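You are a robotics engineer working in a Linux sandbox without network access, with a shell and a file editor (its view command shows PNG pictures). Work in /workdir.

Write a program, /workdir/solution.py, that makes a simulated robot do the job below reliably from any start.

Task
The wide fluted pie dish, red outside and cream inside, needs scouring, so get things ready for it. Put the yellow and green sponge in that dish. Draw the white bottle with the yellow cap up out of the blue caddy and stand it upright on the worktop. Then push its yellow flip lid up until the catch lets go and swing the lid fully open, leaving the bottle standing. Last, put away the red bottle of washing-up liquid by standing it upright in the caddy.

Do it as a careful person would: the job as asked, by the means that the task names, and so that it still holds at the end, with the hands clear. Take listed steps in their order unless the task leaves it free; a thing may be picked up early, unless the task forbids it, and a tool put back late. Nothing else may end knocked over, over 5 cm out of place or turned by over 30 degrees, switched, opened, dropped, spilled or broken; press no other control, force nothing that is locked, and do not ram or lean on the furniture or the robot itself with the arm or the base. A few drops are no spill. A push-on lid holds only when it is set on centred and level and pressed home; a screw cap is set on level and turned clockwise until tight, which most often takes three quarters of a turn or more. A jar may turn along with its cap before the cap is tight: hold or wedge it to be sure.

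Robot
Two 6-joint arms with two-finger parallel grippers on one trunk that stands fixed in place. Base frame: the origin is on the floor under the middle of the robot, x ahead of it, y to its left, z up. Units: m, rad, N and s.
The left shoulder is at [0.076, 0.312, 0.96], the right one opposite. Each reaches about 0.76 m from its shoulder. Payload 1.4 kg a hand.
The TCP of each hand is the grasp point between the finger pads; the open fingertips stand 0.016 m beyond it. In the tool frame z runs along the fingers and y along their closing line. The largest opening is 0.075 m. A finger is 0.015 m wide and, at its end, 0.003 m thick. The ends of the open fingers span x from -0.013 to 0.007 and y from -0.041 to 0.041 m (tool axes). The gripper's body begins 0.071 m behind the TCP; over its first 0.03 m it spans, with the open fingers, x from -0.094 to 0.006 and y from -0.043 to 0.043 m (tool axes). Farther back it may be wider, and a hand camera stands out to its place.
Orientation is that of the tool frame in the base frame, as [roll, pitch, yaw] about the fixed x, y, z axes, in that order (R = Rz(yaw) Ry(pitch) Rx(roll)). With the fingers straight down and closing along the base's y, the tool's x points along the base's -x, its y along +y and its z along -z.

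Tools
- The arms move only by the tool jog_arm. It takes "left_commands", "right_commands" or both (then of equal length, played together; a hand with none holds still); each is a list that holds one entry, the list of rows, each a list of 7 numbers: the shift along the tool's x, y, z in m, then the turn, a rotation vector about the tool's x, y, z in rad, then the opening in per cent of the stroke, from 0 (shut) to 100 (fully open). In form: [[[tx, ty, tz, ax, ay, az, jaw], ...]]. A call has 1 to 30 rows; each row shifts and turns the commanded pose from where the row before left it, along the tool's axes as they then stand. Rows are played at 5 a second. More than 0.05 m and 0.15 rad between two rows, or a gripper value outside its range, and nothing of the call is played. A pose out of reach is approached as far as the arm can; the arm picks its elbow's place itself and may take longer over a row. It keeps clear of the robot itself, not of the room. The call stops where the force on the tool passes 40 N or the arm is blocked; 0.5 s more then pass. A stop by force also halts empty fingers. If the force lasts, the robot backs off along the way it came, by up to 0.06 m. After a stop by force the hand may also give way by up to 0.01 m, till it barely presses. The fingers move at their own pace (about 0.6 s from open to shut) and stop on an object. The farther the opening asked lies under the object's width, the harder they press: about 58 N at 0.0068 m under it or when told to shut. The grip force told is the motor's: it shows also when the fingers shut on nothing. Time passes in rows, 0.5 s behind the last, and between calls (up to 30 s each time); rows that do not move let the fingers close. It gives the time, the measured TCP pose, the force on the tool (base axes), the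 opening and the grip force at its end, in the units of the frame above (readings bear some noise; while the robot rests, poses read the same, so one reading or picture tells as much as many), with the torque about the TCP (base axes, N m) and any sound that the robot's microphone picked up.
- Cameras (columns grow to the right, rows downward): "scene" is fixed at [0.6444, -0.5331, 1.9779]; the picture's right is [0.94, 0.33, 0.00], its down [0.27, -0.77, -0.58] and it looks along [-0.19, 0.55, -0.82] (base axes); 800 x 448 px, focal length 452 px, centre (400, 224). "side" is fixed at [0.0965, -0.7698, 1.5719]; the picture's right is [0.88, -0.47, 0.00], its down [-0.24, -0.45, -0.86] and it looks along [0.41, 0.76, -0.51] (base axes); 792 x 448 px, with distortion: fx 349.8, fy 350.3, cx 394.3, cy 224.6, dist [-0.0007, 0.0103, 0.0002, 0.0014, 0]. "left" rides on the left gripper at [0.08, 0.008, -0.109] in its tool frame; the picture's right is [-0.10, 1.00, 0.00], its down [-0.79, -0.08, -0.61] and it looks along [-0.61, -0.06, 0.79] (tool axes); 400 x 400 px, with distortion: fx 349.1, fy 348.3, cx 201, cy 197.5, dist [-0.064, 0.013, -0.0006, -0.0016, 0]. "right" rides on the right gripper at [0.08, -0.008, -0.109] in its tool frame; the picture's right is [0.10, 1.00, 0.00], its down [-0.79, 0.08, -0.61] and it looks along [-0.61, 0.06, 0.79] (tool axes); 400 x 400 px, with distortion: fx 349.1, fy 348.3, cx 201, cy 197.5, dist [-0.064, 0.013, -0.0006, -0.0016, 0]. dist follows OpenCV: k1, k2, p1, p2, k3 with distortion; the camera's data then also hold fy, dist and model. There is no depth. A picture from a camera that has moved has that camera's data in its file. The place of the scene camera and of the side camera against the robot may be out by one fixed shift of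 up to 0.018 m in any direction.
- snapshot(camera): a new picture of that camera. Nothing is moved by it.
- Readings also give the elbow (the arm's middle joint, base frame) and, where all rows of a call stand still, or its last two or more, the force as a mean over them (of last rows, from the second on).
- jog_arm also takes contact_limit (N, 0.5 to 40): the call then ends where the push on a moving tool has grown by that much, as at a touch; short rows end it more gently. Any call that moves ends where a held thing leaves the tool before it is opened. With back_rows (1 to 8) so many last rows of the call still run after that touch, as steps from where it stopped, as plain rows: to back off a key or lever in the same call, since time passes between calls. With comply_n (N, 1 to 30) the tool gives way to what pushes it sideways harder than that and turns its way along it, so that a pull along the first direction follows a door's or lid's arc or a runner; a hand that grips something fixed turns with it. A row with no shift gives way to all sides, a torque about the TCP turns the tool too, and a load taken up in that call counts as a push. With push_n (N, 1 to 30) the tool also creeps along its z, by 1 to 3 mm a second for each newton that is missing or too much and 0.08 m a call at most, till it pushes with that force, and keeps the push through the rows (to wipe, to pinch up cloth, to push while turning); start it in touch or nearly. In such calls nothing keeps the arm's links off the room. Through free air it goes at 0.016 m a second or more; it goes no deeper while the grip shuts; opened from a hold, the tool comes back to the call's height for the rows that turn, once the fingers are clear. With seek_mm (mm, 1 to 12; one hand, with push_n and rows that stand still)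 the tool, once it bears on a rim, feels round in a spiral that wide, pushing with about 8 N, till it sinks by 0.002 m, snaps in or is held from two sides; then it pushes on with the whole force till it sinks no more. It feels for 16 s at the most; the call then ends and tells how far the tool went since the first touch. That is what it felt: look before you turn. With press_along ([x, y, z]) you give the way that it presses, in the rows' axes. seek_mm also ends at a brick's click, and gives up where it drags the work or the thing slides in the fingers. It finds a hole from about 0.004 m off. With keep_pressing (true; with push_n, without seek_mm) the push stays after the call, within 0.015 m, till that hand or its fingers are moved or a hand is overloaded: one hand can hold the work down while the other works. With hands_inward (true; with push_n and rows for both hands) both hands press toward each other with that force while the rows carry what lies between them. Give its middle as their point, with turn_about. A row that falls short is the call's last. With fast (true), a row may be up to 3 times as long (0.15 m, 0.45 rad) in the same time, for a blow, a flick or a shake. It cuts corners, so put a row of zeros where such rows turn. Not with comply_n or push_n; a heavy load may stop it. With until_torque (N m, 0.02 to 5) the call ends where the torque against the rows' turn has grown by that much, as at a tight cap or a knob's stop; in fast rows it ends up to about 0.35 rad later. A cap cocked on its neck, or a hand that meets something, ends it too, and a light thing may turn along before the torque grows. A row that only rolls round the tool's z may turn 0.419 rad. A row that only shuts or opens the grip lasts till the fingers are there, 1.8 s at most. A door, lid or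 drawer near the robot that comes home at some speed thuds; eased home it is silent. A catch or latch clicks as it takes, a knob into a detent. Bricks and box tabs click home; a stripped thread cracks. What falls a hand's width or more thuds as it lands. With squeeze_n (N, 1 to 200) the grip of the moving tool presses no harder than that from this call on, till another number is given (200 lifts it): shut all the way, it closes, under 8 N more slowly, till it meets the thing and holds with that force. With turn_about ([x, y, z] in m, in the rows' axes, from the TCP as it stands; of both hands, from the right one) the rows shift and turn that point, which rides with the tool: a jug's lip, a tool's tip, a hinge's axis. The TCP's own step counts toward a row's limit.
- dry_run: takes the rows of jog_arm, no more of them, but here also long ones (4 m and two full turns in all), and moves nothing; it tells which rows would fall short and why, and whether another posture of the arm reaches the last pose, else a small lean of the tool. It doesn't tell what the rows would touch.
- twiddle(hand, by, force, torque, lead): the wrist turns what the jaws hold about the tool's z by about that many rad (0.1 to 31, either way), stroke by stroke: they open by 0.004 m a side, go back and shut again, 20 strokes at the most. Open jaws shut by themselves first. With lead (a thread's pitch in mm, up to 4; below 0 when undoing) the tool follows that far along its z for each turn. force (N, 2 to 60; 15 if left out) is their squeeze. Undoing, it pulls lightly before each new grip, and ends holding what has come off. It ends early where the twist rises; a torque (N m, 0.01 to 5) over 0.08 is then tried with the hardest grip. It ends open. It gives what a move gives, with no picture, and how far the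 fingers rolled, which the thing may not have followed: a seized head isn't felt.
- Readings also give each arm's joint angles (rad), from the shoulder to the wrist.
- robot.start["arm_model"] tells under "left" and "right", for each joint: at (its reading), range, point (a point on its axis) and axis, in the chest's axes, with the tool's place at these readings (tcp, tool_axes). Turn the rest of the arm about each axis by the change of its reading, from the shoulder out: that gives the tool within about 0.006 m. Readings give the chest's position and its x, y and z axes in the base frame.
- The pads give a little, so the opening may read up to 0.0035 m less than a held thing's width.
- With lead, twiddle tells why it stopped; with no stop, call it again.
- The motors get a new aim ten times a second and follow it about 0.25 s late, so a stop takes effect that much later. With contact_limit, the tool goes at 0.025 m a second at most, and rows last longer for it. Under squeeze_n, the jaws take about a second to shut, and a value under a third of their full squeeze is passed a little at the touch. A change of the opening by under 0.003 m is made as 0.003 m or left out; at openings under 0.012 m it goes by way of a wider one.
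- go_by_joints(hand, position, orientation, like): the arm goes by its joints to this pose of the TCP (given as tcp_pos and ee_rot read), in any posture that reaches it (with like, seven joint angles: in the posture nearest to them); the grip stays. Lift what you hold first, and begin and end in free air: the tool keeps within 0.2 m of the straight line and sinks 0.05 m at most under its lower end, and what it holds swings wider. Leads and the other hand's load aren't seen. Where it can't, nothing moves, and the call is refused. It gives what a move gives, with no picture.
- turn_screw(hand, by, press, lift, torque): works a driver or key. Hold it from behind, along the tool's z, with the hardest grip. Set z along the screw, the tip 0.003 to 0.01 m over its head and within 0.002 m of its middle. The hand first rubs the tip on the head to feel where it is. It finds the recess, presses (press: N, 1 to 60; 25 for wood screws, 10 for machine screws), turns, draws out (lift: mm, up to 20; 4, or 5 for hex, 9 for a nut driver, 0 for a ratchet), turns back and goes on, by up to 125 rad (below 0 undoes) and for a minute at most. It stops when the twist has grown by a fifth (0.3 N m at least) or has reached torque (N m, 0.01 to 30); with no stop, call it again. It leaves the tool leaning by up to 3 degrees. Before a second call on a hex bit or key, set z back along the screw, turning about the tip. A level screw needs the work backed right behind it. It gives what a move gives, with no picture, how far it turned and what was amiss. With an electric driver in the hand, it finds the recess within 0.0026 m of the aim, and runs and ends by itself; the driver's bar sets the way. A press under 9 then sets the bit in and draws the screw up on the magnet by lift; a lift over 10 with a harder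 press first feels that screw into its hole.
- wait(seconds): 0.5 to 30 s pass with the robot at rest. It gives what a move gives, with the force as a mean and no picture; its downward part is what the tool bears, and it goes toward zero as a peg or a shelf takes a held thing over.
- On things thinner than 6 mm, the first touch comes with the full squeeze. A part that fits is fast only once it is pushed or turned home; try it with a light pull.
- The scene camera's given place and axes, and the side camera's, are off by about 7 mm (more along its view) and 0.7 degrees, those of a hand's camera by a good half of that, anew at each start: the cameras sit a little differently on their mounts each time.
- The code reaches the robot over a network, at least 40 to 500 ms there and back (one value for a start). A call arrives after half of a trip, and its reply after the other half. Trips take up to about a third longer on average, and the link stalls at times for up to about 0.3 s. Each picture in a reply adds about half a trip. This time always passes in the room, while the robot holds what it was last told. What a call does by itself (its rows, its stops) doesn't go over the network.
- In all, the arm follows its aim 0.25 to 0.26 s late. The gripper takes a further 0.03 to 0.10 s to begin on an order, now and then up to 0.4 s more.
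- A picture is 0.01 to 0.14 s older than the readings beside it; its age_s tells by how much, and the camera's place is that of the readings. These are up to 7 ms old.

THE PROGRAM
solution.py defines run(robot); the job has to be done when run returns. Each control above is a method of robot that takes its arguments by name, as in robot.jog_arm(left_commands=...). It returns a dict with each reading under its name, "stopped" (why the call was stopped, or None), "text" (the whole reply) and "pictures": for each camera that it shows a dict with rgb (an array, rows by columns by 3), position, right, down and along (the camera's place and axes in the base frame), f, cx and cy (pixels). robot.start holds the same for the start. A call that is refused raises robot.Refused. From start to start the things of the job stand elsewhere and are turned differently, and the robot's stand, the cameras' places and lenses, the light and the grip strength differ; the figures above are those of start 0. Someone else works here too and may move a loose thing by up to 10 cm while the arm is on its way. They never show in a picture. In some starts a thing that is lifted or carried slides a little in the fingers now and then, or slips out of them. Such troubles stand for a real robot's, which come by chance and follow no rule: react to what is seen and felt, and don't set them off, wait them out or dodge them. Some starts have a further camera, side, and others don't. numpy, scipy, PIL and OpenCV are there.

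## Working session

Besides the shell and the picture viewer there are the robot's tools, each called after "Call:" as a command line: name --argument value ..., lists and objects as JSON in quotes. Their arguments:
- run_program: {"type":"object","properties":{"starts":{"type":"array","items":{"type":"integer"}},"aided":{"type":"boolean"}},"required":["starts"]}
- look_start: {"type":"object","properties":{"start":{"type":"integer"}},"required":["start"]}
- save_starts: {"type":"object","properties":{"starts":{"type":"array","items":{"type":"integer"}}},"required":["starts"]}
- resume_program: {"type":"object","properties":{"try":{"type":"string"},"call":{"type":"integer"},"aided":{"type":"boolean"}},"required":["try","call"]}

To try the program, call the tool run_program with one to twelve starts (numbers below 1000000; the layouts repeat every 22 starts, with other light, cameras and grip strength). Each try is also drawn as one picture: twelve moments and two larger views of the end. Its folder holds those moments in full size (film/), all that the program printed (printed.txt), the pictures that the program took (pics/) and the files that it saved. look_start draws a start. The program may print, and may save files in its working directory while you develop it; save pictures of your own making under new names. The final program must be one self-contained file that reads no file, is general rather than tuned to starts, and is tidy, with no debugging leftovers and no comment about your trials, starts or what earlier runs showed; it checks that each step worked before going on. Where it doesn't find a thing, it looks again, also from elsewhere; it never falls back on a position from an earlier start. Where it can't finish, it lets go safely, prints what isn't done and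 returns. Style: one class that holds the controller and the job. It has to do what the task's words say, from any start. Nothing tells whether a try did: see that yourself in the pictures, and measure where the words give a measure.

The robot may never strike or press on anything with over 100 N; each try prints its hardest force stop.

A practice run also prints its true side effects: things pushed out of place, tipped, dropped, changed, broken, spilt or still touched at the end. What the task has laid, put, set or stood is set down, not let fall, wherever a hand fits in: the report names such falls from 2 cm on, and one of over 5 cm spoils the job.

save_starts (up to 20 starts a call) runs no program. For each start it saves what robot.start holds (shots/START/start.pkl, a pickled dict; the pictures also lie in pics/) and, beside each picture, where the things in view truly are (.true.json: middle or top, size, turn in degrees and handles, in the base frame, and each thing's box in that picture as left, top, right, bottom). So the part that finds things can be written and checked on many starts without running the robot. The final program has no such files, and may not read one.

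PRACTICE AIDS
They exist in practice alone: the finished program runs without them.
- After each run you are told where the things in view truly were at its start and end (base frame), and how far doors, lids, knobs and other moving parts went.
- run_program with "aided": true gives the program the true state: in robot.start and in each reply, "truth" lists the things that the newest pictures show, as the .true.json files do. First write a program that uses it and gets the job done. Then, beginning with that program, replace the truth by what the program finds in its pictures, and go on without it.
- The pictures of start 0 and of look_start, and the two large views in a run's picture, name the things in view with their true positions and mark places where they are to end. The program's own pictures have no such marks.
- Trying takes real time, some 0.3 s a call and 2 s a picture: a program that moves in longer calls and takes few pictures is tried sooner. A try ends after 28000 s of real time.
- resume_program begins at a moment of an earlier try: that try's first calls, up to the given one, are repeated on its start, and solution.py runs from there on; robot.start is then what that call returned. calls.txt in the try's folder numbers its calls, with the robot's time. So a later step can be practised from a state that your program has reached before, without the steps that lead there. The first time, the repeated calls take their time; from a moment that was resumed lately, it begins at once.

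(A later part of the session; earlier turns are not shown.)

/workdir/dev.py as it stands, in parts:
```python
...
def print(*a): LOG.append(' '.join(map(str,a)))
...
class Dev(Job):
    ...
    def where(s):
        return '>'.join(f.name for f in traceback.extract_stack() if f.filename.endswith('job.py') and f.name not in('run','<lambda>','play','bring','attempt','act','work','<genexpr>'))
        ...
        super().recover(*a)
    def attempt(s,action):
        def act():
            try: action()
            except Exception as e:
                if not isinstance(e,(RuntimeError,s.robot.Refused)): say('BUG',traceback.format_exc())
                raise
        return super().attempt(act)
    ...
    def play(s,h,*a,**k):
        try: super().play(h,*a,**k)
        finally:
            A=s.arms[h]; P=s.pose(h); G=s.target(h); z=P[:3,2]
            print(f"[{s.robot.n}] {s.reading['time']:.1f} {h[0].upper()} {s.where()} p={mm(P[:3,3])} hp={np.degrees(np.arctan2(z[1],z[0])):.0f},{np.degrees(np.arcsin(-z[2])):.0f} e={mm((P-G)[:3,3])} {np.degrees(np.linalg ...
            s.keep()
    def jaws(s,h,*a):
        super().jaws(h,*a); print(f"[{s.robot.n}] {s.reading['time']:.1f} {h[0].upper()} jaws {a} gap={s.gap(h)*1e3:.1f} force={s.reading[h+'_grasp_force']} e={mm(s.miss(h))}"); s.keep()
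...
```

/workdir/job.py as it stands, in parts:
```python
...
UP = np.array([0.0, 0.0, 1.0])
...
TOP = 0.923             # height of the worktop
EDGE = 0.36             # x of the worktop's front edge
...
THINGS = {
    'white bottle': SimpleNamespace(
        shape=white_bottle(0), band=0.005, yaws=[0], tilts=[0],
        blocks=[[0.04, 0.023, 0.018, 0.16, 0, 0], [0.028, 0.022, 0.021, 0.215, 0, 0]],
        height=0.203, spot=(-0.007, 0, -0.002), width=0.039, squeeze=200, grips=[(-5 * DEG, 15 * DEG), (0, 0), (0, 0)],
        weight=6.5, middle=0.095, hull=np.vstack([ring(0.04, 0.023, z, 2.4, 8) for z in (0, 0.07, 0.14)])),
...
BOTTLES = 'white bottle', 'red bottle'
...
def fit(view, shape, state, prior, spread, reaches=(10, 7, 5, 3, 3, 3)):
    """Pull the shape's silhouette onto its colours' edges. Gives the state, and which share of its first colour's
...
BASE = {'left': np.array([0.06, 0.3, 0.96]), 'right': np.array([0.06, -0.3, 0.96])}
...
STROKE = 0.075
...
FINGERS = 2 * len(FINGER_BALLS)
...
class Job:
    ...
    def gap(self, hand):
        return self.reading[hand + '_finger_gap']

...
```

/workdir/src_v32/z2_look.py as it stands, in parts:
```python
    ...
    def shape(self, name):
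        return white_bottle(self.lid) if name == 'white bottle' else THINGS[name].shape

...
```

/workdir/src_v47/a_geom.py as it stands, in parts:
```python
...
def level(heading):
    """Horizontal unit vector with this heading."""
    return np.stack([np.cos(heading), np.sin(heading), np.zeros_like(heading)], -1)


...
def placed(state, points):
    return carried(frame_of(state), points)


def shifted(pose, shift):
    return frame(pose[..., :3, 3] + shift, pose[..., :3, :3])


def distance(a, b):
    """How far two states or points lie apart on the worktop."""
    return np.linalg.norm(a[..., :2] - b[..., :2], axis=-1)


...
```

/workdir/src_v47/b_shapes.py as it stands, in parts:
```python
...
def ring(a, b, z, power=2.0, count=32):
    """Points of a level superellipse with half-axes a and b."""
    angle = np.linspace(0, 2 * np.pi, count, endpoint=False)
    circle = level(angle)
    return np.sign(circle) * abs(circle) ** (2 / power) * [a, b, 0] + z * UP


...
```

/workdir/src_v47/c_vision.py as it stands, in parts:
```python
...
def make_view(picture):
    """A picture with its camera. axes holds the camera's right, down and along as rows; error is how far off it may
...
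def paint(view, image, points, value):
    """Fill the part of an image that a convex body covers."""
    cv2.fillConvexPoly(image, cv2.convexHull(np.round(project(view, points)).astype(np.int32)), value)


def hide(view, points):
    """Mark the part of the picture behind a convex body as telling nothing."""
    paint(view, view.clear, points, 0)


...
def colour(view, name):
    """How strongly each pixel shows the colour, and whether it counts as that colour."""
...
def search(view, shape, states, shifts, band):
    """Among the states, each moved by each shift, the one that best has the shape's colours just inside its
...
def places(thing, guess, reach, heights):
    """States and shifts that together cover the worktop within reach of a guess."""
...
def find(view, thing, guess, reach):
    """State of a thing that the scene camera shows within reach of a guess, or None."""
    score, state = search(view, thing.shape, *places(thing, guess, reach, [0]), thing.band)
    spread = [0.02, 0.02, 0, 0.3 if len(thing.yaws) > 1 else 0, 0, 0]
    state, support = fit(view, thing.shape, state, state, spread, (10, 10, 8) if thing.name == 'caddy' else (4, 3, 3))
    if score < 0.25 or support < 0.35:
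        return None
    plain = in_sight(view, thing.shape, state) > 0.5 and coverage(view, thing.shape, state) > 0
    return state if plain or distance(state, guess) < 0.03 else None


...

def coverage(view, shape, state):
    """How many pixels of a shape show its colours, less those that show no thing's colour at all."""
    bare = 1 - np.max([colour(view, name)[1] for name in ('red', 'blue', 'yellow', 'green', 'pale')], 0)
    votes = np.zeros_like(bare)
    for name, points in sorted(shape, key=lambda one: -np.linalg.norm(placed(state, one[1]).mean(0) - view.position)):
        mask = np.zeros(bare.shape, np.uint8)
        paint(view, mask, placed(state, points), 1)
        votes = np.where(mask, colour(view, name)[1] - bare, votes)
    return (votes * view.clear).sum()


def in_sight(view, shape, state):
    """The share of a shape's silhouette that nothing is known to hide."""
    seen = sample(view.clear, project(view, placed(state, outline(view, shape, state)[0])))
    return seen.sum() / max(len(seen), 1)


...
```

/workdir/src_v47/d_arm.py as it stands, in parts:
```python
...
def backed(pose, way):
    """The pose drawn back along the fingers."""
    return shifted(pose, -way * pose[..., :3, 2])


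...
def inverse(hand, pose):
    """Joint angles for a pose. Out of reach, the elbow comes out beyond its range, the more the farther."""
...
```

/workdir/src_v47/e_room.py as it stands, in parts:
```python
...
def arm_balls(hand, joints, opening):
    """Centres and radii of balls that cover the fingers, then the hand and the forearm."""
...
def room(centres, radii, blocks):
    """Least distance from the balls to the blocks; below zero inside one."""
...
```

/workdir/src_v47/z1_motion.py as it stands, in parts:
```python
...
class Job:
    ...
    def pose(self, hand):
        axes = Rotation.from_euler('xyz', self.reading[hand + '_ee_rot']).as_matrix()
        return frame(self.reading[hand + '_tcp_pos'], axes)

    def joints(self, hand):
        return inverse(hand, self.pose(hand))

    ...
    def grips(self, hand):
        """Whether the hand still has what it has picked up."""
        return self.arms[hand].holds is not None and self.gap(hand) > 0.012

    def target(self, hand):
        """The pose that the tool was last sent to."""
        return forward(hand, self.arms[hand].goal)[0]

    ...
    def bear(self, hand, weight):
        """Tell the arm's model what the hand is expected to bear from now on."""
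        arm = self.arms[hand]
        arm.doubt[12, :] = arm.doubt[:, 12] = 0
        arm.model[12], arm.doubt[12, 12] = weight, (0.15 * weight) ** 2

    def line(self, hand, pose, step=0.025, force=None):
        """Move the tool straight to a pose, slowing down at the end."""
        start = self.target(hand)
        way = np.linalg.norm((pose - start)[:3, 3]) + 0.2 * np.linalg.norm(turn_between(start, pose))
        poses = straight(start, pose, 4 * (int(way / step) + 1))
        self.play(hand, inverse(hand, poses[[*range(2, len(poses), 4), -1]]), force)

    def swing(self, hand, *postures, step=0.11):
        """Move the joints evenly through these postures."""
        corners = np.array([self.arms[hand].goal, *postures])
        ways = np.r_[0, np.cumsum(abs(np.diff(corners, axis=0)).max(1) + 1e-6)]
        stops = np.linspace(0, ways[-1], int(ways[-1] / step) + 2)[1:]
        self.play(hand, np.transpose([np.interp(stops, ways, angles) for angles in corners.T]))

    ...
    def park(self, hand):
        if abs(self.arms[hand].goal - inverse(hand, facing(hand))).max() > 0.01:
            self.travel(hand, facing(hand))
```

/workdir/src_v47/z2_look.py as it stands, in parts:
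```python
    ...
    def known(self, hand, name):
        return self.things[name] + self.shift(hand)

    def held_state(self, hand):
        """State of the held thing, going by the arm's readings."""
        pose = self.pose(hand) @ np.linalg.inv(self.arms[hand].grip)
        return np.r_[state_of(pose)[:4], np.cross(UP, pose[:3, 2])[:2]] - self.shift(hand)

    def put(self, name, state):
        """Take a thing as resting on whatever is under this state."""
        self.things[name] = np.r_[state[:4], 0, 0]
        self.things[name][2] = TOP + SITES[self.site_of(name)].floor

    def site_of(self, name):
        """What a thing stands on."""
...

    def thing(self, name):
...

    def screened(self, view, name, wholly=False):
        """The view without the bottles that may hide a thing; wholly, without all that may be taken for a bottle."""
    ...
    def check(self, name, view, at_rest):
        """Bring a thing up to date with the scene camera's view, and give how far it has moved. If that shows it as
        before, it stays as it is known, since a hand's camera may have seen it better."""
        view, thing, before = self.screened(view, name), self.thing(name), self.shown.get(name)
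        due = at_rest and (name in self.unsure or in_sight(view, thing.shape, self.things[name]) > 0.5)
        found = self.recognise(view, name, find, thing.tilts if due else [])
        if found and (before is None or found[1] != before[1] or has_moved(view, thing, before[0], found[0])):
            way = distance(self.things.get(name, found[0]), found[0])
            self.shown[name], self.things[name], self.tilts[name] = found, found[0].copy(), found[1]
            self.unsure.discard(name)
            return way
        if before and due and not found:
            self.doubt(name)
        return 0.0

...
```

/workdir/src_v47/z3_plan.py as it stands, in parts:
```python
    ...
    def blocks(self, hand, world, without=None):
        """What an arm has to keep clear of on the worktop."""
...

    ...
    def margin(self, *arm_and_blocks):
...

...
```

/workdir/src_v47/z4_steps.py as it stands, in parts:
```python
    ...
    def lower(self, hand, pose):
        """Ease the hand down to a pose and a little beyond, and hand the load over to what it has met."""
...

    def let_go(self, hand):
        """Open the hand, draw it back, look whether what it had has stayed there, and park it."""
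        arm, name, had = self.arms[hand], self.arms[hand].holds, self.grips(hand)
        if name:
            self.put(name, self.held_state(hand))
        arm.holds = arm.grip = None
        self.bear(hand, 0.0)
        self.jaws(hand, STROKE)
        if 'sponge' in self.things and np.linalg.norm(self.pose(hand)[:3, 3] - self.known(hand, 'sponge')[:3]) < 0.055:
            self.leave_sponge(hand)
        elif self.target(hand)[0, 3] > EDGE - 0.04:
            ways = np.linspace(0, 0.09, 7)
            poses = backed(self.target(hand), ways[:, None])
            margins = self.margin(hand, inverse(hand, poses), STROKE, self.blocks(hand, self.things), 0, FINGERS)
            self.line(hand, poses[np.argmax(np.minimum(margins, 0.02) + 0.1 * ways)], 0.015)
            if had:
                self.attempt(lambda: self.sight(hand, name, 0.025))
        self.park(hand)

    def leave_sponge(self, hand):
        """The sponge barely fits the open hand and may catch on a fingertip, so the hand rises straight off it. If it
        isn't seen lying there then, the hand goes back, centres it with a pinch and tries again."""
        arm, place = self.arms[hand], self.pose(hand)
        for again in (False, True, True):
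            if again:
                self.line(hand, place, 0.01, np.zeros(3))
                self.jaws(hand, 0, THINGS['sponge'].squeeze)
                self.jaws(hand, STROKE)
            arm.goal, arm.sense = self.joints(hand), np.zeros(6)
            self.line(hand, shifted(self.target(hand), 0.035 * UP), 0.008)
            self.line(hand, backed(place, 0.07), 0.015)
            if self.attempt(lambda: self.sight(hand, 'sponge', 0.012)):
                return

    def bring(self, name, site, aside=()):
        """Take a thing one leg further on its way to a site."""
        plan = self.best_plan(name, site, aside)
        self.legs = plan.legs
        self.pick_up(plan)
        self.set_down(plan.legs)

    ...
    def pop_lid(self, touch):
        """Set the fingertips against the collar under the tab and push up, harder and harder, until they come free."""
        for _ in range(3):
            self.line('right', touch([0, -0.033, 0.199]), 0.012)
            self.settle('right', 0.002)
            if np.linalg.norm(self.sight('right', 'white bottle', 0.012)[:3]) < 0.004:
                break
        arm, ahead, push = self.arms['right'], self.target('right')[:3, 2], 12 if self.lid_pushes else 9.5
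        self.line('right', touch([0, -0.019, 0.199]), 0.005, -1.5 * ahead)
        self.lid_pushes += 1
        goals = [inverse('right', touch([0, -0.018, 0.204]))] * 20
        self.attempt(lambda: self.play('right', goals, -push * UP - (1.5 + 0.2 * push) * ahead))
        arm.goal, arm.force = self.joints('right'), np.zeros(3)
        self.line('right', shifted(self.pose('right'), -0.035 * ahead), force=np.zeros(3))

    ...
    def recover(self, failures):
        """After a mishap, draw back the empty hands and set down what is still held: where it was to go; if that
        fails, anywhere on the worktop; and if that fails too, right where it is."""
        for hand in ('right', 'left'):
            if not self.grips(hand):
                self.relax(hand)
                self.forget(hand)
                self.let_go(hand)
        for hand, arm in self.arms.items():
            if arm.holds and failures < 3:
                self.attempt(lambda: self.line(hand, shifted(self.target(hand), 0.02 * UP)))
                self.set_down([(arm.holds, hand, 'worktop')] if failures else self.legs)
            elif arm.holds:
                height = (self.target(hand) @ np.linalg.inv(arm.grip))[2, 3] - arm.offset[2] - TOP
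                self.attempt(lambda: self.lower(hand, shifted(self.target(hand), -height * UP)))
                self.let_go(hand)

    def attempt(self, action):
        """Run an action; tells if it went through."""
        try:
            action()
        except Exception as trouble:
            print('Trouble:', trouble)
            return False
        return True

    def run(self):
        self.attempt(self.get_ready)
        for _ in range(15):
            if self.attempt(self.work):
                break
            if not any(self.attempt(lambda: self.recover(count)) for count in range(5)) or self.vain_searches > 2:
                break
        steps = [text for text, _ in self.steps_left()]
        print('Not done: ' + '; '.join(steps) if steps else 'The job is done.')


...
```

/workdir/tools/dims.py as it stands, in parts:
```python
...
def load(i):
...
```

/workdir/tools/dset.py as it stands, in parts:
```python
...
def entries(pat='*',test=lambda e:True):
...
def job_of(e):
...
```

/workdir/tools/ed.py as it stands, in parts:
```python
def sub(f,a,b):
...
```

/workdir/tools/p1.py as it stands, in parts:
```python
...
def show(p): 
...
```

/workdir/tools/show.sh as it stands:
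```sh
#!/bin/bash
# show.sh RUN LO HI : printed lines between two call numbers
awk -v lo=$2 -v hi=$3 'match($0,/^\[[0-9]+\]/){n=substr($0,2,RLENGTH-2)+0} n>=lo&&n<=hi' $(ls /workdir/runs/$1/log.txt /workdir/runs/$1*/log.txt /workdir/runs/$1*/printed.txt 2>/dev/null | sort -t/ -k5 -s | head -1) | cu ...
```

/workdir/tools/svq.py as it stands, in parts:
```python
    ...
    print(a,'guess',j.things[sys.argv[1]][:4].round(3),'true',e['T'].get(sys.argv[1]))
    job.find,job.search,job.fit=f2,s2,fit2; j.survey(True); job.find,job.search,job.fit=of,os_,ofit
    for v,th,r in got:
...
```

```bash
cd /workdir/tools && export OMP_NUM_THREADS=1 && cat > /tmp/q.py <<'E'
import sys; sys.path.insert(0,'/workdir/tools')
from dset import *
def shows(view, shape, state):
    mask = np.zeros(view.clear.shape, np.uint8)
    paint(view, mask, placed(state, shape[0][1]), 1)
    seen = mask * view.clear
    return (colour(view, shape[0][0])[1] * seen).sum() / max(seen.sum(),1), seen.sum()/max(mask.sum(),1)
def raw(view,thing,guess,reach):
    score, state = search(view, thing.shape, *places(thing, guess, reach, [0]), thing.band)
    spread = [0.02, 0.02, 0, 0.3 if len(thing.yaws) > 1 else 0, 0, 0]
    state, support = fit(view, thing.shape, state, state, spread, (10, 10, 8) if thing.name == 'caddy' else (4, 3, 3))
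    return score,support,state
out=[]; rng=np.random.default_rng(0)
for pat in sys.argv[2:]:
  for e in entries(pat,lambda e:e['cam']=='scene' and e['T'] and len(e['things'])==5):
    j=job_of(e); T=e['T']
    if any(a.holds for a in j.arms.values()) or not all(j.pose(h)[0,3]<0.3 for h in BASE): continue
    view=make_view(e['pic']); disc = ring(1, 1, 0, count=12) @ view.axes
    for hand, arm in j.arms.items():
        for centre, radius in zip(*arm_balls(hand, j.joints(hand), j.gap(hand))): hide(view, centre - arm.offset + (radius + 0.008) * disc)
    ref=np.median([(j.things[n]-T[n])[:2] for n in j.things if n in T],0)
    for n in ('sponge',*BOTTLES):
        if n not in T or abs(T[n][2]-TOP)>0.015: continue
        v=j.screened(view,n); th=j.thing(n); g=T[n].copy(); g[:2]+=ref
        sc,su,s=raw(v,th,g,0.02)
        g2=g+np.r_[level(rng.uniform(0,7))*rng.uniform(0.09,0.2),0,0,0]
        sc2,su2,s2=raw(v,th,g2,0.02)
        out.append((e['run'],e['call'],n,j.site_of(n),sc,su,distance(s,g),in_sight(v,th.shape,s),*shows(v,th.shape,s),sc2,su2,in_sight(v,th.shape,s2),*shows(v,th.shape,g2)))
pickle.dump(out,open(sys.argv[1],'wb'))
E
python3 /tmp/q.py /tmp/o1.pkl '03[358]_*' & python3 /tmp/q.py /tmp/o2.pkl '039_*' '047_*'; wait; python3 - <<'E'
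import pickle,numpy as np
o=pickle.load(open('/tmp/o1.pkl','rb'))+pickle.load(open('/tmp/o2.pkl','rb')); print(len(o))
for n in ('sponge','white bottle','red bottle'):
  for site in ('worktop','dish','caddy'):
    a=np.array([x[4:] for x in o if x[2]==n and x[3]==site])
    if not len(a): continue
    v=a[a[:,3]>0.5]
    print(n,site,len(a),len(v),'true score',np.percentile(v[:,0],[0,2,10,50]).round(2),'sup',np.percentile(v[:,1],[0,2,10,50]).round(2),'shows',np.percentile(v[:,4],[0,2,10,50]).round(2))
    f=a[a[:,7]>0.35]; print('   false with sup>.35:',[(round(x[6],2),round(x[7],2)) for x in f][:20],' shows false',np.percentile(a[a[:,10]>0.3][:,9],[50,90,98,100]).round(2))
print([(x[0],x[1],x[2][0],round(x[4],2),round(x[5],2),round(x[7],2),round(x[8],2)) for x in o if x[7]>0.4 and (x[4]<0.27 or x[5]<0.4)][:40])
E
```

```text
1004
sponge worktop 79 71 true score [0.09 0.2  0.37 0.57] sup [0.37 0.64 0.79 1.  ] shows [0.26 0.48 0.75 0.94]
   false with sup>.35: []  shows false [0.   0.   0.04 0.09]
sponge dish 243 233 true score [0.15 0.21 0.35 0.57] sup [0.43 0.59 0.76 0.98] shows [0.52 0.74 0.82 0.88]
   false with sup>.35: []  shows false [0.   0.   0.06 0.29]
white bottle worktop 182 179 true score [0.01 0.03 0.54 0.67] sup [0.   0.   0.82 0.93] shows [0.   0.   0.89 0.96]
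   false with sup>.35: [(np.float64(0.17), np.float64(0.38)), (np.float64(0.25), np.float64(0.41)), (np.float64(0.07), np.float64(0.47)), (np.float64(0.34), np.float64(0.37)), (np.float64(0.41), np.float64(0.56))]  shows false [0.   0.   0.24 0.52]
white bottle caddy 159 159 true score [0.6  0.62 0.65 0.72] sup [0.61 0.74 0.78 1.  ] shows [0.73 0.76 0.87 0.95]
   false with sup>.35: [(np.float64(0.23), np.float64(0.38)), (np.float64(0.24), np.float64(0.36)), (np.float64(0.22), np.float64(0.38)), (np.float64(0.24), np.float64(0.4)), (np.float64(0.18), np.float64(0.37)), (np.float64(0.39), np.float64(1.0)), (np.float64(0.19), np.float64(0.36))]  shows false [0.   0.   0.32 0.78]
red bottle worktop 278 277 true score [0.2  0.33 0.4  0.61] sup [0.45 0.52 0.62 0.81] shows [0.62 0.73 0.77 0.88]
   false with sup>.35: [(np.float64(0.15), np.float64(0.36)), (np.float64(0.09), np.float64(0.38)), (np.float64(0.12), np.float64(0.38)), (np.float64(0.06), np.float64(0.35)), (np.float64(0.21), np.float64(0.39))]  shows false [0.   0.06 0.26 0.42]
red bottle dish 5 2 true score [0.07 0.07 0.07 0.07] sup [0.3  0.3  0.31 0.35] shows [0.31 0.32 0.32 0.34]
   false with sup>.35: []  shows false [0. 0. 0. 0.]
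red bottle caddy 58 58 true score [0.35 0.39 0.41 0.51] sup [0.31 0.38 0.49 0.62] shows [0.57 0.62 0.67 0.8 ]
   false with sup>.35: [(np.float64(0.25), np.float64(0.51))]  shows false [0.   0.01 0.07 0.11]
[('033_start34', 133, 's', np.float64(0.26), np.float64(1.0), np.float32(0.42), np.float32(0.93)), ('033_start34', 133, 'r', np.float64(0.07), np.float64(0.31), np.float32(0.41), np.float32(0.43)), ('033_start34', 142, 's', np.float64(0.25), np.float64(1.0), np.float32(0.42), np.float32(0.9)), ('033_start34', 142, 'r', np.float64(0.08), np.float64(0.32), np.float32(0.41), np.float32(0.46)), ('033_start34', 148, 's', np.float64(0.25), np.float64(1.0), np.float32(0.42), np.float32(0.9)), ('033_start34', 148, 'r', np.float64(0.07), np.float64(0.4), np.float32(0.51), np.float32(0.36)), ('033_start34', 154, 's', np.float64(0.26), np.float64(1.0), np.float32(0.42), np.float32(0.91)), ('033_start34', 154, 'r', np.float64(0.08), np.float64(0.32), np.float32(0.42), np.float32(0.46)), ('033_start34', 160, 's', np.float64(0.26), np.float64(1.0), np.float32(0.42), np.float32(0.91)), ('033_start34', 160, 'r', np.float64(0.07), np.float64(0.3), np.float32(0.53), np.float32(0.31)), ('035_start22', 116, 'r', np.float64(0.35), np.float64(0.31), np.float32(1.0), np.float32(0.57)), ('035_start24', 51, 's', np.float64(0.15), np.float64(0.84), np.float32(0.52), np.float32(0.74)), ('035_start24', 112, 'r', np.float64(0.2), np.float64(0.63), np.float32(0.65), np.float32(0.62)), ('035_start30', 129, 's', np.float64(0.18), np.float64(1.0), np.float32(0.53), np.float32(0.82)), ('035_start30', 160, 's', np.float64(0.21), np.float64(0.97), np.float32(0.57), np.float32(0.82)), ('035_start30', 193, 's', np.float64(0.21), np.float64(0.97), np.float32(0.57), np.float32(0.82)), ('038_start41', 29, 's',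 np.float64(0.15), np.float64(0.63), np.float32(0.58), np.float32(0.42)), ('038_start41', 53, 's', np.float64(0.09), np.float64(0.37), np.float32(0.54), np.float32(0.26)), ('038_start44', 90, 'r', np.float64(0.24), np.float64(0.94), np.float32(0.43), np.float32(0.91)), ('038_start44', 117, 'w', np.float64(0.03), np.float64(0.0), np.float32(1.0), np.float32(0.0)), ('038_start44', 128, 'w', np.float64(0.03), np.float64(0.0), np.float32(1.0), np.float32(0.0)), ('038_start44', 134, 'w', np.float64(0.03), np.float64(0.0), np.float32(1.0), np.float32(0.0)), ('038_start44', 140, 'w', np.float64(0.03), np.float64(0.0), np.float32(1.0), np.float32(0.0)), ('038_start44', 146, 'w', np.float64(0.03), np.float64(0.0), np.float32(1.0), np.float32(0.0)), ('038_start44', 152, 'w', np.float64(0.03), np.float64(0.0), np.float32(1.0), np.float32(0.0)), ('038_start44', 157, 'w', np.float64(0.03), np.float64(0.0), np.float32(1.0), np.float32(0.0)), ('038_start46', 123, 'w', np.float64(0.04), np.float64(0.0), np.float32(1.0), np.float32(0.0)), ('038_start46', 157, 'w', np.float64(0.01), np.float64(0.0), np.float32(1.0), np.float32(0.0)), ('038_start46', 167, 'w', np.float64(0.03), np.float64(0.0), np.float32(1.0), np.float32(0.01)), ('039_start54', 37, 's', np.float64(0.26), np.float64(1.0), np.float32(0.53), np.float32(0.93)), ('039_start54', 58, 's', np.float64(0.17), np.float64(0.73), np.float32(0.43), np.float32(0.64)), ('039_start54', 86, 's', np.float64(0.17), np.float64(0.77), np.float32(0.43), np.float32(0.63)), ('047_start62', 143, 'r', np.float64(0.45), np.float64(0.37), np.float32(1.0), np.float32(0.64)), ('047_start65', 92, 's', np.float64(0.21), np.float64(0.95), np.float32(0.62), np.float32(0.81)), ('047_start65', 117, 's', np.float64(0.21), np.float64(0.95), np.float32(0.62), np.float32(0.81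)), ('047_start65', 141, 's', np.float64(0.21), np.float64(0.97), np.float32(0.62), np.float32(0.83)), ('047_start68', 40, 's', np.float64(0.14), np.float64(0.73), np.float32(0.48), np.float32(0.83))]
```

```bash
cd /workdir && python3 - <<'E'
import sys,re; sys.path.insert(0,'tools')
from ed import sub
sub('src/c_vision.py','if score < 0.25 or support < 0.35:','if support < 0.35 or score * support < 0.09:')
sub('src/c_vision.py','''def coverage(view, shape, state):''','''def area(view, state, points):
    """Mask of the pixels that a convex piece of a shape covers."""
    mask = np.zeros(view.clear.shape, np.uint8)
    paint(view, mask, placed(state, points), 1)
    return mask


def coverage(view, shape, state):''')
sub('src/c_vision.py','''        mask = np.zeros(bare.shape, np.uint8)
        paint(view, mask, placed(state, points), 1)
        votes = np.where(mask, colour(view, name)[1] - bare, votes)
    return (votes * view.clear).sum()
''','''        votes = np.where(area(view, state, points), colour(view, name)[1] - bare, votes)
    return (votes * view.clear).sum()


def is_gone(view, shape, state):
    """Whether the picture mostly lacks the colour of a shape's first piece where that should show."""
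    name, points = shape[0]
    return ((colour(view, name)[1] - 0.4) * area(view, state, points) * view.clear).sum() < 0
''')
sub('src/z2_look.py','if before and due and not found:','if before and due and not found and is_gone(view, thing.shape, before[0]):')
s=open('src/z4_steps.py').read()
a=s.index('    def let_go(self, hand):'); b=s.index('    def bring(self')
s=s[:a]+'''    def let_go(self, hand):
        """Open the hand, draw it back, look whether what it had has stayed there, and park it."""
        arm, name, had = self.arms[hand], self.arms[hand].holds, self.grips(hand)
        if name:
            self.put(name, self.held_state(hand))
        arm.holds = arm.grip = None
        self.bear(hand, 0.0)
        self.jaws(hand, STROKE)
        if 'sponge' in self.things and np.linalg.norm(self.pose(hand)[:3, 3] - self.known(hand, 'sponge')[:3]) < 0.055:
            self.attempt(self.leave_sponge, hand)
        elif self.target(hand)[0, 3] > EDGE - 0.04 and self.attempt(self.draw_back, hand) and had:
            self.attempt(self.sight, hand, name, 0.025)
        self.park(hand)

    def draw_back(self, hand):
        """Draw the open hand back along its fingers, as far as there is room."""
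        ways = np.linspace(0, 0.09, 7)
        poses = backed(self.target(hand), ways[:, None])
        margins = self.margin(hand, inverse(hand, poses), STROKE, self.blocks(hand, self.things), 0, FINGERS)
        self.line(hand, poses[np.argmax(np.minimum(margins, 0.02) + 0.1 * ways)], 0.015)

    def leave_sponge(self, hand):
        """The sponge barely fits the open hand and may catch on a fingertip, so the shoulder alone lifts the hand
        straight off it. If it isn't seen lying there then, the hand goes back, centres it and tries again."""
        arm, place = self.arms[hand], self.pose(hand)
        rise = -0.036 / distance(place[:3, 3], BASE[hand]) * np.eye(6)[1]
        for again in (False, True, True):
            if again:
                self.line(hand, place, 0.01, np.zeros(3))
                self.jaws(hand, 0, THINGS['sponge'].squeeze)
                self.jaws(hand, STROKE)
            arm.goal, arm.sense = self.joints(hand), np.zeros(6)
            self.swing(hand, arm.goal + rise, step=0.015)
            self.line(hand, backed(place, 0.07), 0.015)
            if self.attempt(self.sight, hand, 'sponge', 0.012):
                return

'''+s[b:]
s=s.replace('''    def attempt(self, action):
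        """Run an action; tells if it went through."""
        try:
            action()''','''    def attempt(self, action, *arguments):
        """Run an action; tells if it went through."""
        try:
            action(*arguments)''')
s=s.replace("self.attempt(lambda: self.play('right', goals, -push * UP - (1.5 + 0.2 * push) * ahead))","self.attempt(self.play, 'right', goals, -push * UP - (1.5 + 0.2 * push) * ahead)")
s=s.replace("self.attempt(lambda: self.line(hand, shifted(self.target(hand), 0.02 * UP)))","self.attempt(self.line, hand, shifted(self.target(hand), 0.02 * UP))")
s=s.replace("self.attempt(lambda: self.lower(hand, shifted(self.target(hand), -height * UP)))","self.attempt(self.lower, hand, shifted(self.target(hand), -height * UP))")
s=s.replace("self.attempt(lambda: self.recover(count))","self.attempt(self.recover, count)")
open('src/z4_steps.py','w').write(s)
sub('dev.py','''    def attempt(s,action):
        def act():
            try: action()''','''    def attempt(s,action,*args):
        def act():
            try: action(*args)''')
E
python3 tools/build.py; grep -n "lambda" src/z4_steps.py; cd tools; export OMP_NUM_THREADS=1; (python3 sv.py '047_start6[0-4]' > /tmp/a.txt 2>&1 &  python3 sv.py '047_start6[5-9]' '047_start[45]*' > /tmp/b.txt 2>&1; wait); cat /tmp/a.txt /tmp/b.txt | cut -c1-230
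```

```text
40:        self.close_in(hand, name, lambda state: grip_on(thing, state, choice))
129:        plan = self.choose(lambda choices: (self.lid_margins(self.things, choices), lid_dislike(choices)), LID_CHOICES)
137:        self.close_in('left', name, lambda state: holding(state, plan.choice), 0.075, plan.choice[0])
198:            ('put the sponge in the dish', lambda: self.bring('sponge', 'dish', ['red bottle']),
200:            ('stand the white bottle on the worktop', lambda: self.bring('white bottle', 'worktop', ['red bottle']),
203:            ('stand the red bottle in the caddy', lambda: self.bring('red bottle', 'caddy'),
047_start60 19 ['sponge'] 1s r:[(0, None), (0, None)]
047_start60 33 [] 1s sponge moved (8,-4) err (2,-1)
047_start60 62 [] 1s red bottle moved (2,-4) err (-3,2)
047_start60 74 ['white bottle'] 1s d:[(0, None), (0, None)] s:[(0, None), (0, None)]
047_start60 93 [] 1s white bottle moved (-12,-21) err (0,-3)
047_start60 126 [] 1s white bottle moved (0,2) err (-0,-1)
047_start60 136 ['red bottle'] 1s w:[(0, None), (0, 45)]
047_start60 140 ['red bottle'] 1s d:[(0, None), (0, None)] s:[(0, None), (0, None)]
047_start60 151 [] 1s red bottle moved (-5,-1) err (-0,11)
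047_start61 33 [] 1s sponge moved (-2,-3) err (-0,-4)
047_start61 60 [] 1s white bottle moved (-2,2) err (1,2)
047_start61 90 [] 1s white bottle moved (1,2) err (1,5)
047_start61 123 [] 1s red bottle moved (-0,8) err (2,3)
047_start62 33 [] 1s red bottle moved (2,-6) err (-1,0)
047_start62 55 [] 1s sponge moved (-8,-7) err (1,-6)
047_start62 85 [] 1s white bottle moved (-9,8) err (-5,3)
047_start62 116 [] 1s white bottle moved (2,-1) err (-3,3)
047_start62 128 ['red bottle'] 1s w:[(0, None), (0, None)]
047_start62 143 [] 1s red bottle moved (1,5) err (-2,5)
047_start63 5 [] 7s sponge UNSURE [(0, None)]
047_start63 9 [] 2s sponge UNSURE [(0, None)]
047_start63 14 [] 0s sponge moved (-11,-8) err (0,0)
047_start63 29 [] 1s sponge moved (-12,-6) err (0,0)
047_start63 56 [] 1s red bottle moved (-3,3) err (1,-0)
047_start63 80 [] 1s sponge moved (-0,13) err (5,0)
047_start63 111 [] 1s white bottle moved (-1,-2) err (-1,-1)
047_start63 144 [] 1s white bottle moved (1,1) err (-1,-2)
047_start63 173 [] 1s red bottle moved (-1,5) err (-4,0)
047_start64 5 [] 6s sponge UNSURE [(0, None)]
047_start64 9 [] 3s sponge UNSURE [(0, None)]
047_start64 14 [] 0s s:[(0, None), (0, None)]
85
047_start65 5 [] 9s sponge UNSURE [(0, None)]
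047_start65 9 [] 4s sponge UNSURE [(0, None)]
047_start65 14 [] 1s r:[(0, None), (0, None)] s:[(0, None), (0, None)]
047_start65 22 ['sponge'] 1s r:[(0, None), (0, None)]
047_start65 35 [] 1s sponge moved (-11,-2) err (0,0)
047_start65 46 ['white bottle'] 0s s:[(0, None), (0, 284)]
047_start65 51 ['white bottle'] 1s r:[(0, None), (0, 150)] s:[(0, None), (0, 289)]
047_start65 62 [] 1s white bottle moved (-7,8) err (-1,-2)
047_start65 92 [] 5s white bottle moved (1,0) err (-2,-2) s:[(0, None), (0, 226), (0, None), (0, None), (0, None), (0, None)]
047_start65 117 [] 6s s:[(0, None), (0, 223), (0, None), (0, None), (0, None), (0, None)]
047_start65 141 [] 7s s:[(0, None), (0, 234), (0, None), (0, None), (0, None), (0, None)]
047_start66 31 [] 1s sponge moved (9,-8) err (3,0)
047_start66 59 [] 1s white bottle moved (-8,-13) err (0,0)
047_start66 91 [] 1s white bottle moved (1,0) err (0,0)
047_start66 103 ['red bottle'] 0s w:[(0, None), (0, None)]
047_start66 121 [] 1s red bottle moved (4,8) err (-3,4)
047_start67 11 [] 1s r:[(0, None), (0, None)]
047_start67 21 ['sponge'] 1s r:[(0, None), (0, None)]
047_start67 34 [] 1s sponge moved (1,-3) err (0,-1)
047_start67 51 ['white bottle'] 1s r:[(0, None), (0, None)]
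047_start67 61 [] 1s white bottle moved (-5,6) err (0,-0)
047_start67 91 [] 1s white bottle moved (1,1) err (1,-0)
047_start67 118 [] 0s red bottle moved (2,-12) err (4,-0)
047_start68 40 [] 1s red bottle moved (-1,-3) err (0,2)
047_start68 62 [] 1s sponge moved (-9,12) err (3,1)
047_start68 89 [] 1s red bottle moved (2,7) err (3,4)
047_start68 100 ['white bottle'] 1s r:[(0, None), (0, None)]
047_start68 117 [] 1s white bottle moved (3,9) err (-2,1)
047_start68 147 [] 1s white bottle moved (1,-0) err (-2,1)
047_start68 164 ['red bottle'] 1s white bottle OFF (-40,20) [(0, 777), (0, None)]
047_start68 166 ['red bottle'] 1s white bottle moved (38,-19) err (-2,1)
047_start68 177 [] 1s white bottle moved (38,-19) err (0,1) red bottle moved (-1,-5) err (-4,-1)
047_start69 34 [] 1s red bottle moved (7,2) err (1,-7)
047_start69 58 [] 1s sponge moved (9,-6) err (6,-4)
047_start69 69 ['white bottle'] 1s r:[(0, None), (0, None)]
047_start69 86 [] 1s white bottle moved (-14,-15) err (-5,-7)
047_start69 119 [] 1s white bottle moved (0,7) err (-5,0)
047_start69 121 [] 1s w:[(0, None), (0, None)]
047_start69 131 ['red bottle'] 1s w:[(0, None), (0, None)]
047_start69 138 ['red bottle'] 1s w:[(0, None), (0, None)]
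047_start69 148 [] 1s red bottle moved (1,18) err (0,8)
047_start46 19 ['red bottle'] 1s s:[(0, None), (0, None)]
047_start46 33 [] 1s red bottle moved (3,1) err (6,-9)
047_start46 35 [] 1s s:[(0, None), (0, None)]
047_start46 56 [] 1s sponge moved (-5,16) err (7,-1)
047_start46 86 [] 1s white bottle moved (-4,-10) err (0,-4)
047_start46 120 [] 1s white bottle moved (1,1) err (0,-3)
047_start46 122 [] 1s w:[(0, None), (0, 508)]
047_start46 147 [] 1s red bottle moved (-10,2) err (-4,0)
047_start56 34 [] 1s sponge moved (6,1) err (0,-2)
047_start56 45 ['white bottle'] 1s r:[(0, None), (0, None)]
047_start56 62 [] 1s white bottle moved (-3,7) err (-5,-3)
047_start56 94 [] 1s white bottle moved (5,6) err (-2,0)
047_start56 124 [] 1s red bottle moved (-3,27) err (-1,7)
128Traceback (most recent call last):
  File "<stdin>", line 78, in <module>
  File "/workdir/tools/ed.py", line 3, in sub
    s=open(f).read(); assert s.count(a)==1,(f,a,s.count(a)); open(f,'w').write(s.replace(a,b))
      ~~~~^^^
FileNotFoundError: [Errno 2] No such file or directory: '/workdir/src/dev.py'
```

```bash
cd /workdir && for s in 46 56 60 61 62 63 65 66 67 68 69; do grep -A3 -E "jaws \(0.075" runs/047_start$s/log.txt | grep -E "leave_sponge|sight . sponge" | cut -c1-150; done; tools/show.sh 047_start63 16 26 200 | grep -v TRUE
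```

```text
[52] 139.2 R set_down>let_go>leave_sponge>line p=(642,-178,985) hp=2,40 e=(-1,-1,-5) 0.5d aim=(-0,-0,12) w=0.0 gap=75.1
[53] 141.3 R set_down>let_go>leave_sponge>line p=(590,-180,998) hp=3,39 e=(1,-1,-2) 0.3d aim=(-2,2,7) w=0.0 gap=75.1
[54] sight R sponge (0.665,-0.172,0.923,-182) reach 0.012 lean [0.5 1.7] sup 0.45  offset (17,0,-8) vs true (12,1,-7) 0
[30] 70.2 R set_down>let_go>leave_sponge>line p=(642,-125,1016) hp=12,37 e=(2,1,3) 0.2d aim=(1,-1,-6) w=0.0 gap=75.0
[31] 72.2 R set_down>let_go>leave_sponge>line p=(588,-139,1019) hp=12,38 e=(1,-1,-1) 0.5d aim=(-1,1,5) w=0.0 gap=75.0
[32] sight R sponge (0.666,-0.119,0.949,8) reach 0.012 lean [ 1.5 -3.2] sup 0.49  offset (19,42,18) vs true (11,9,19) -1
[29] 67.8 R set_down>let_go>leave_sponge>line p=(661,-243,990) hp=-36,33 e=(1,-0,0) 0.0d aim=(-1,-2,-4) w=0.0 gap=75.1
[30] 69.6 R set_down>let_go>leave_sponge>line p=(615,-209,987) hp=-37,33 e=(2,-1,-6) 0.4d aim=(-2,-1,7) w=0.0 gap=75.1
[31] sight R sponge (0.680,-0.257,0.930,145) reach 0.012 lean [-2.5  4.3] sup 0.30  offset (26,20,-1) vs true (10,-6,0) 2
[29] 68.5 R set_down>let_go>leave_sponge>line p=(658,-274,990) hp=-37,34 e=(0,1,-1) 0.2d aim=(0,1,-0) w=0.0 gap=74.8
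[30] 70.2 R set_down>let_go>leave_sponge>line p=(613,-241,994) hp=-37,34 e=(2,-1,-2) 0.1d aim=(-3,3,6) w=0.0 gap=74.8
[31] sight R sponge (0.674,-0.287,0.920,141) reach 0.012 lean [-2.   3.1] sup 0.39  offset (14,12,-11) vs true (9,-9,-10) 1
[51] 146.0 R set_down>let_go>leave_sponge>line p=(659,-210,985) hp=8,39 e=(0,0,-1) 0.0d aim=(-1,1,9) w=0.0 gap=74.8
[52] 148.1 R set_down>let_go>leave_sponge>line p=(606,-218,992) hp=8,39 e=(1,0,-4) 0.3d aim=(-1,1,8) w=0.0 gap=74.8
[53] sight R sponge (0.685,-0.206,0.923,-176) reach 0.012 lean [1.3 1.4] sup 0.50  offset (-0,9,-8) vs true (13,2,-7) -2
[76] 212.6 R set_down>let_go>leave_sponge>line p=(621,-251,997) hp=7,43 e=(1,1,2) 0.3d aim=(-0,-1,5) w=0.0 gap=75.0
[77] 214.4 R set_down>let_go>leave_sponge>line p=(567,-258,1004) hp=7,44 e=(-2,0,-4) 0.9d aim=(-0,-1,3) w=0.0 gap=75.0
[78] sight R sponge (0.644,-0.247,0.931,-173) reach 0.012 lean [ 1.2 -0.1] sup 0.81  offset (9,-10,0) vs true (10,0,1) -0
[31] 123.1 R set_down>let_go>leave_sponge>line p=(629,-324,989) hp=14,45 e=(1,1,-1) 0.3d aim=(0,1,-1) w=0.0 gap=74.6
[32] 125.2 R set_down>let_go>leave_sponge>line p=(583,-333,1002) hp=15,46 e=(2,4,-4) 0.7d aim=(-1,-2,6) w=0.0 gap=74.6
[33] sight R sponge (0.649,-0.320,0.917,-166) reach 0.012 lean [1.1 2.2] sup 0.68  offset (-7,4,-14) vs true (13,4,-13) -1
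[27] 66.4 R set_down>let_go>leave_sponge>line p=(636,-118,1002) hp=11,40 e=(1,-1,1) 0.6d aim=(0,0,-5) w=0.0 gap=75.0
[28] 68.2 R set_down>let_go>leave_sponge>line p=(586,-129,1005) hp=10,41 e=(3,-2,-6) 0.7d aim=(-2,1,7) w=0.0 gap=75.0
[29] sight R sponge (0.670,-0.111,0.925,8) reach 0.012 lean [1.  1.4] sup 0.55  offset (20,-26,-6) vs true (12,3,-5) -1
[30] 76.0 R set_down>let_go>leave_sponge>line p=(636,-178,1011) hp=34,41 e=(0,-2,1) 0.2d aim=(1,2,-4) w=0.0 gap=74.8
[31] 77.8 R set_down>let_go>leave_sponge>line p=(592,-206,1017) hp=34,42 e=(-0,-0,-3) 1.0d aim=(-0,0,6) w=0.0 gap=74.8
[32] sight R sponge (0.659,-0.173,0.941,29) reach 0.012 lean [ 2.  -0.6] sup 0.48  offset (26,3,10) vs true (10,5,11) -3
[58] 136.0 R set_down>let_go>leave_sponge>line p=(650,-184,987) hp=12,39 e=(0,0,-2) 0.3d aim=(-1,0,11) w=0.0 gap=75.1
[59] 137.8 R set_down>let_go>leave_sponge>line p=(598,-195,1000) hp=12,39 e=(1,1,1) 0.2d aim=(-1,-1,6) w=0.0 gap=75.1
[60] sight R sponge (0.676,-0.178,0.922,-171) reach 0.012 lean [1.3 1.3] sup 0.60  offset (-15,14,-9) vs true (15,1,-8) 0
[54] 133.6 R set_down>let_go>leave_sponge>line p=(701,-149,1000) hp=13,34 e=(2,0,1) 0.2d aim=(-1,-1,-4) w=0.0 gap=74.9
[55] 135.4 R set_down>let_go>leave_sponge>line p=(644,-162,1005) hp=13,35 e=(1,0,1) 0.0d aim=(-1,-1,7) w=0.0 gap=74.9
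[56] sight R sponge (0.725,-0.144,0.939,-168) reach 0.012 lean [-1.2 -0.6] sup 0.41  offset (9,26,8) vs true (15,3,9) 0
[16] 95.2 R pick_up>close_in>line p=(430,-189,1124) hp=15,3 e=(3,-2,-1) 0.6d aim=(2,0,7) w=0.0 gap=75.0
[17] sight R red bottle (0.470,-0.177,0.927,-90) reach 0.025 lean [ 1.2 -0.8] sup 0.64  offset (7,-15,4) vs true (3,-0,4) 2
[18] 98.7 R pick_up>close_in>line p=(472,-177,1123) hp=15,3 e=(0,-0,0) 0.2d aim=(3,-1,6) w=0.0 gap=75.0
[19] 100.3 R jaws (0, 200) gap=29.1 force=60.1 e=(2,0,3)
  !!stopped 20 stopped (right hand): the held thing left the tool; the commanded pose is now the measured one
[21] 102.4 R pick_up>line p=(471,-177,1194) hp=16,-5 e=(-0,0,0) 0.1d aim=(0,-0,0) w=5.0 gap=0.0
Trouble: the right arm stopped: stopped (right hand): the held thing left the tool; the commanded pose is now the measured one
[23] 104.8 R jaws (0.075,) gap=74.4 force=0.0 e=(0,0,0)
[24] 107.2 R recover>let_go>line p=(383,-200,1189) hp=16,-5 e=(-1,1,2) 0.6d aim=(-2,-0,-5) w=0.0 gap=74.4
[25] 110.2 R recover>let_go>park>travel>swing p=(284,-299,1178) hp=-0,30 e=(4,1,-2) 0.5d aim=(-3,-1,2) w=0.0 gap=74.4
```

```bash
cd /workdir && python3 - <<'E'
s=open('dev.py').read()
s=s.replace('''    def attempt(s,action):
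        def act():
            try: action()''','''    def attempt(s,action,*args):
        def act():
            try: action(*args)''')
open('dev.py','w').write(s)
E
grep -n "def attempt" -A2 dev.py; tools/show.sh 047_start68 158 170 240 | cut -c1-240; cd tools; export OMP_NUM_THREADS=1; sed -e 's/j.survey(True)/j.survey(False)/' svq.py > svq2.py; python3 svq2.py 'white bottle' 047_start68:164 047_start68:166
```

```text
54:    def attempt(s,action,*args):
55-        def act():
56-            try: action(*args)
[163] 360.6 R set_down>travel>swing p=(511,98,1265) hp=13,-6 e=(2,2,-9) 1.2d aim=(-14,-13,69) w=5.3 gap=28.9
  follow off 18 offset (5,-1,-4)
[164] survey 43 unsure ['red bottle'] w(0.407,-0.062,0.923,-67)(-19,18) r(0.535,0.103,0.927,-27)(34,3) c(0.615,0.183,0.923,-89)(15,-5) d(0.698,-0.192,0.923,-90)(25,-2) s(0.682,-0.181,0.931,-165)(21,-2)
      TRUE d(0.673,-0.190,0.923,-123) c(0.600,0.188,0.923,-90) w(0.426,-0.080,0.923,-66) r(0.501,0.100,1.066,-6) s(0.661,-0.179,0.930,-171) tilts [('washi', 5)] lid 150.0
  replan (('red bottle', 'right', 'caddy'),) [-2.094  0.06   0.     0.     0.082 -0.063  0.175  0.     0.225] margin 19 cost 1.52
[165] 365.0 R set_down>travel>swing p=(524,84,1292) hp=12,-9 e=(-3,-7,17) 2.0d aim=(-8,-8,46) w=5.3 gap=28.9
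  follow off 2 offset (7,-1,-4)
[166] survey 2 unsure ['red bottle'] w(0.407,-0.062,0.923,-67)(-19,18) r(0.553,0.097,0.927,-27)(38,6) c(0.615,0.183,0.923,-89)(15,-5) d(0.698,-0.192,0.923,-90)(25,-2) s(0.682,-0.181,0.931,-165)(21,-2)
      TRUE d(0.673,-0.190,0.923,-123) c(0.600,0.188,0.923,-90) w(0.426,-0.080,0.923,-66) r(0.515,0.091,1.089,-6) s(0.661,-0.179,0.930,-171) tilts [('washi', 7)] lid 150.0
[167] 366.7 R set_down>settle p=(524,91,1281) hp=13,-8 e=(-3,-1,7) 0.9d aim=(-8,-5,43) w=5.3 gap=28.9
[168] 367.5 R set_down>settle p=(527,91,1273) hp=13,-7 e=(0,-1,-1) 0.4d aim=(-7,-7,47) w=5.3 gap=28.9
[169] 368.4 R set_down>line p=(539,96,1216) hp=13,-3 e=(1,2,-7) 0.8d aim=(-10,-13,69) w=5.3 gap=28.9
[170] 369.3 R set_down>line p=(554,98,1147) hp=13,1 e=(-0,-0,1) 0.4d aim=(0,-2,50) w=5.3 gap=28.9
047_start68:164 guess [ 0.446 -0.081  0.923 -1.167] true [ 0.426  -0.08    0.923  -1.1519  0.      0.    ]
  tilt 0 reach (0.12,) [ 0.407 -0.062  0.923 -1.167] score 0.29 sup 0.56 sight 0.67 cov 777 contrast 6.8 True
  tilt 0 reach (0.02,) [ 0.445 -0.079  0.923 -1.167] score 0.14 sup 0.19 sight 0.47 cov 713 contrast 12.6 False
047_start68:166 guess [ 0.407 -0.062  0.923 -1.167] true [ 0.426  -0.08    0.923  -1.1519  0.      0.    ]
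  tilt 0 reach (0.12,) [ 0.446 -0.081  0.923 -1.167] score 0.22 sup 0.65 sight 0.54 cov 637 contrast 12.3 True
  tilt 0 reach (0.02,) [ 0.402 -0.054  0.923 -1.167] score 0.20 sup 0.45 sight 0.77 cov 504 contrast 5.9 False
```

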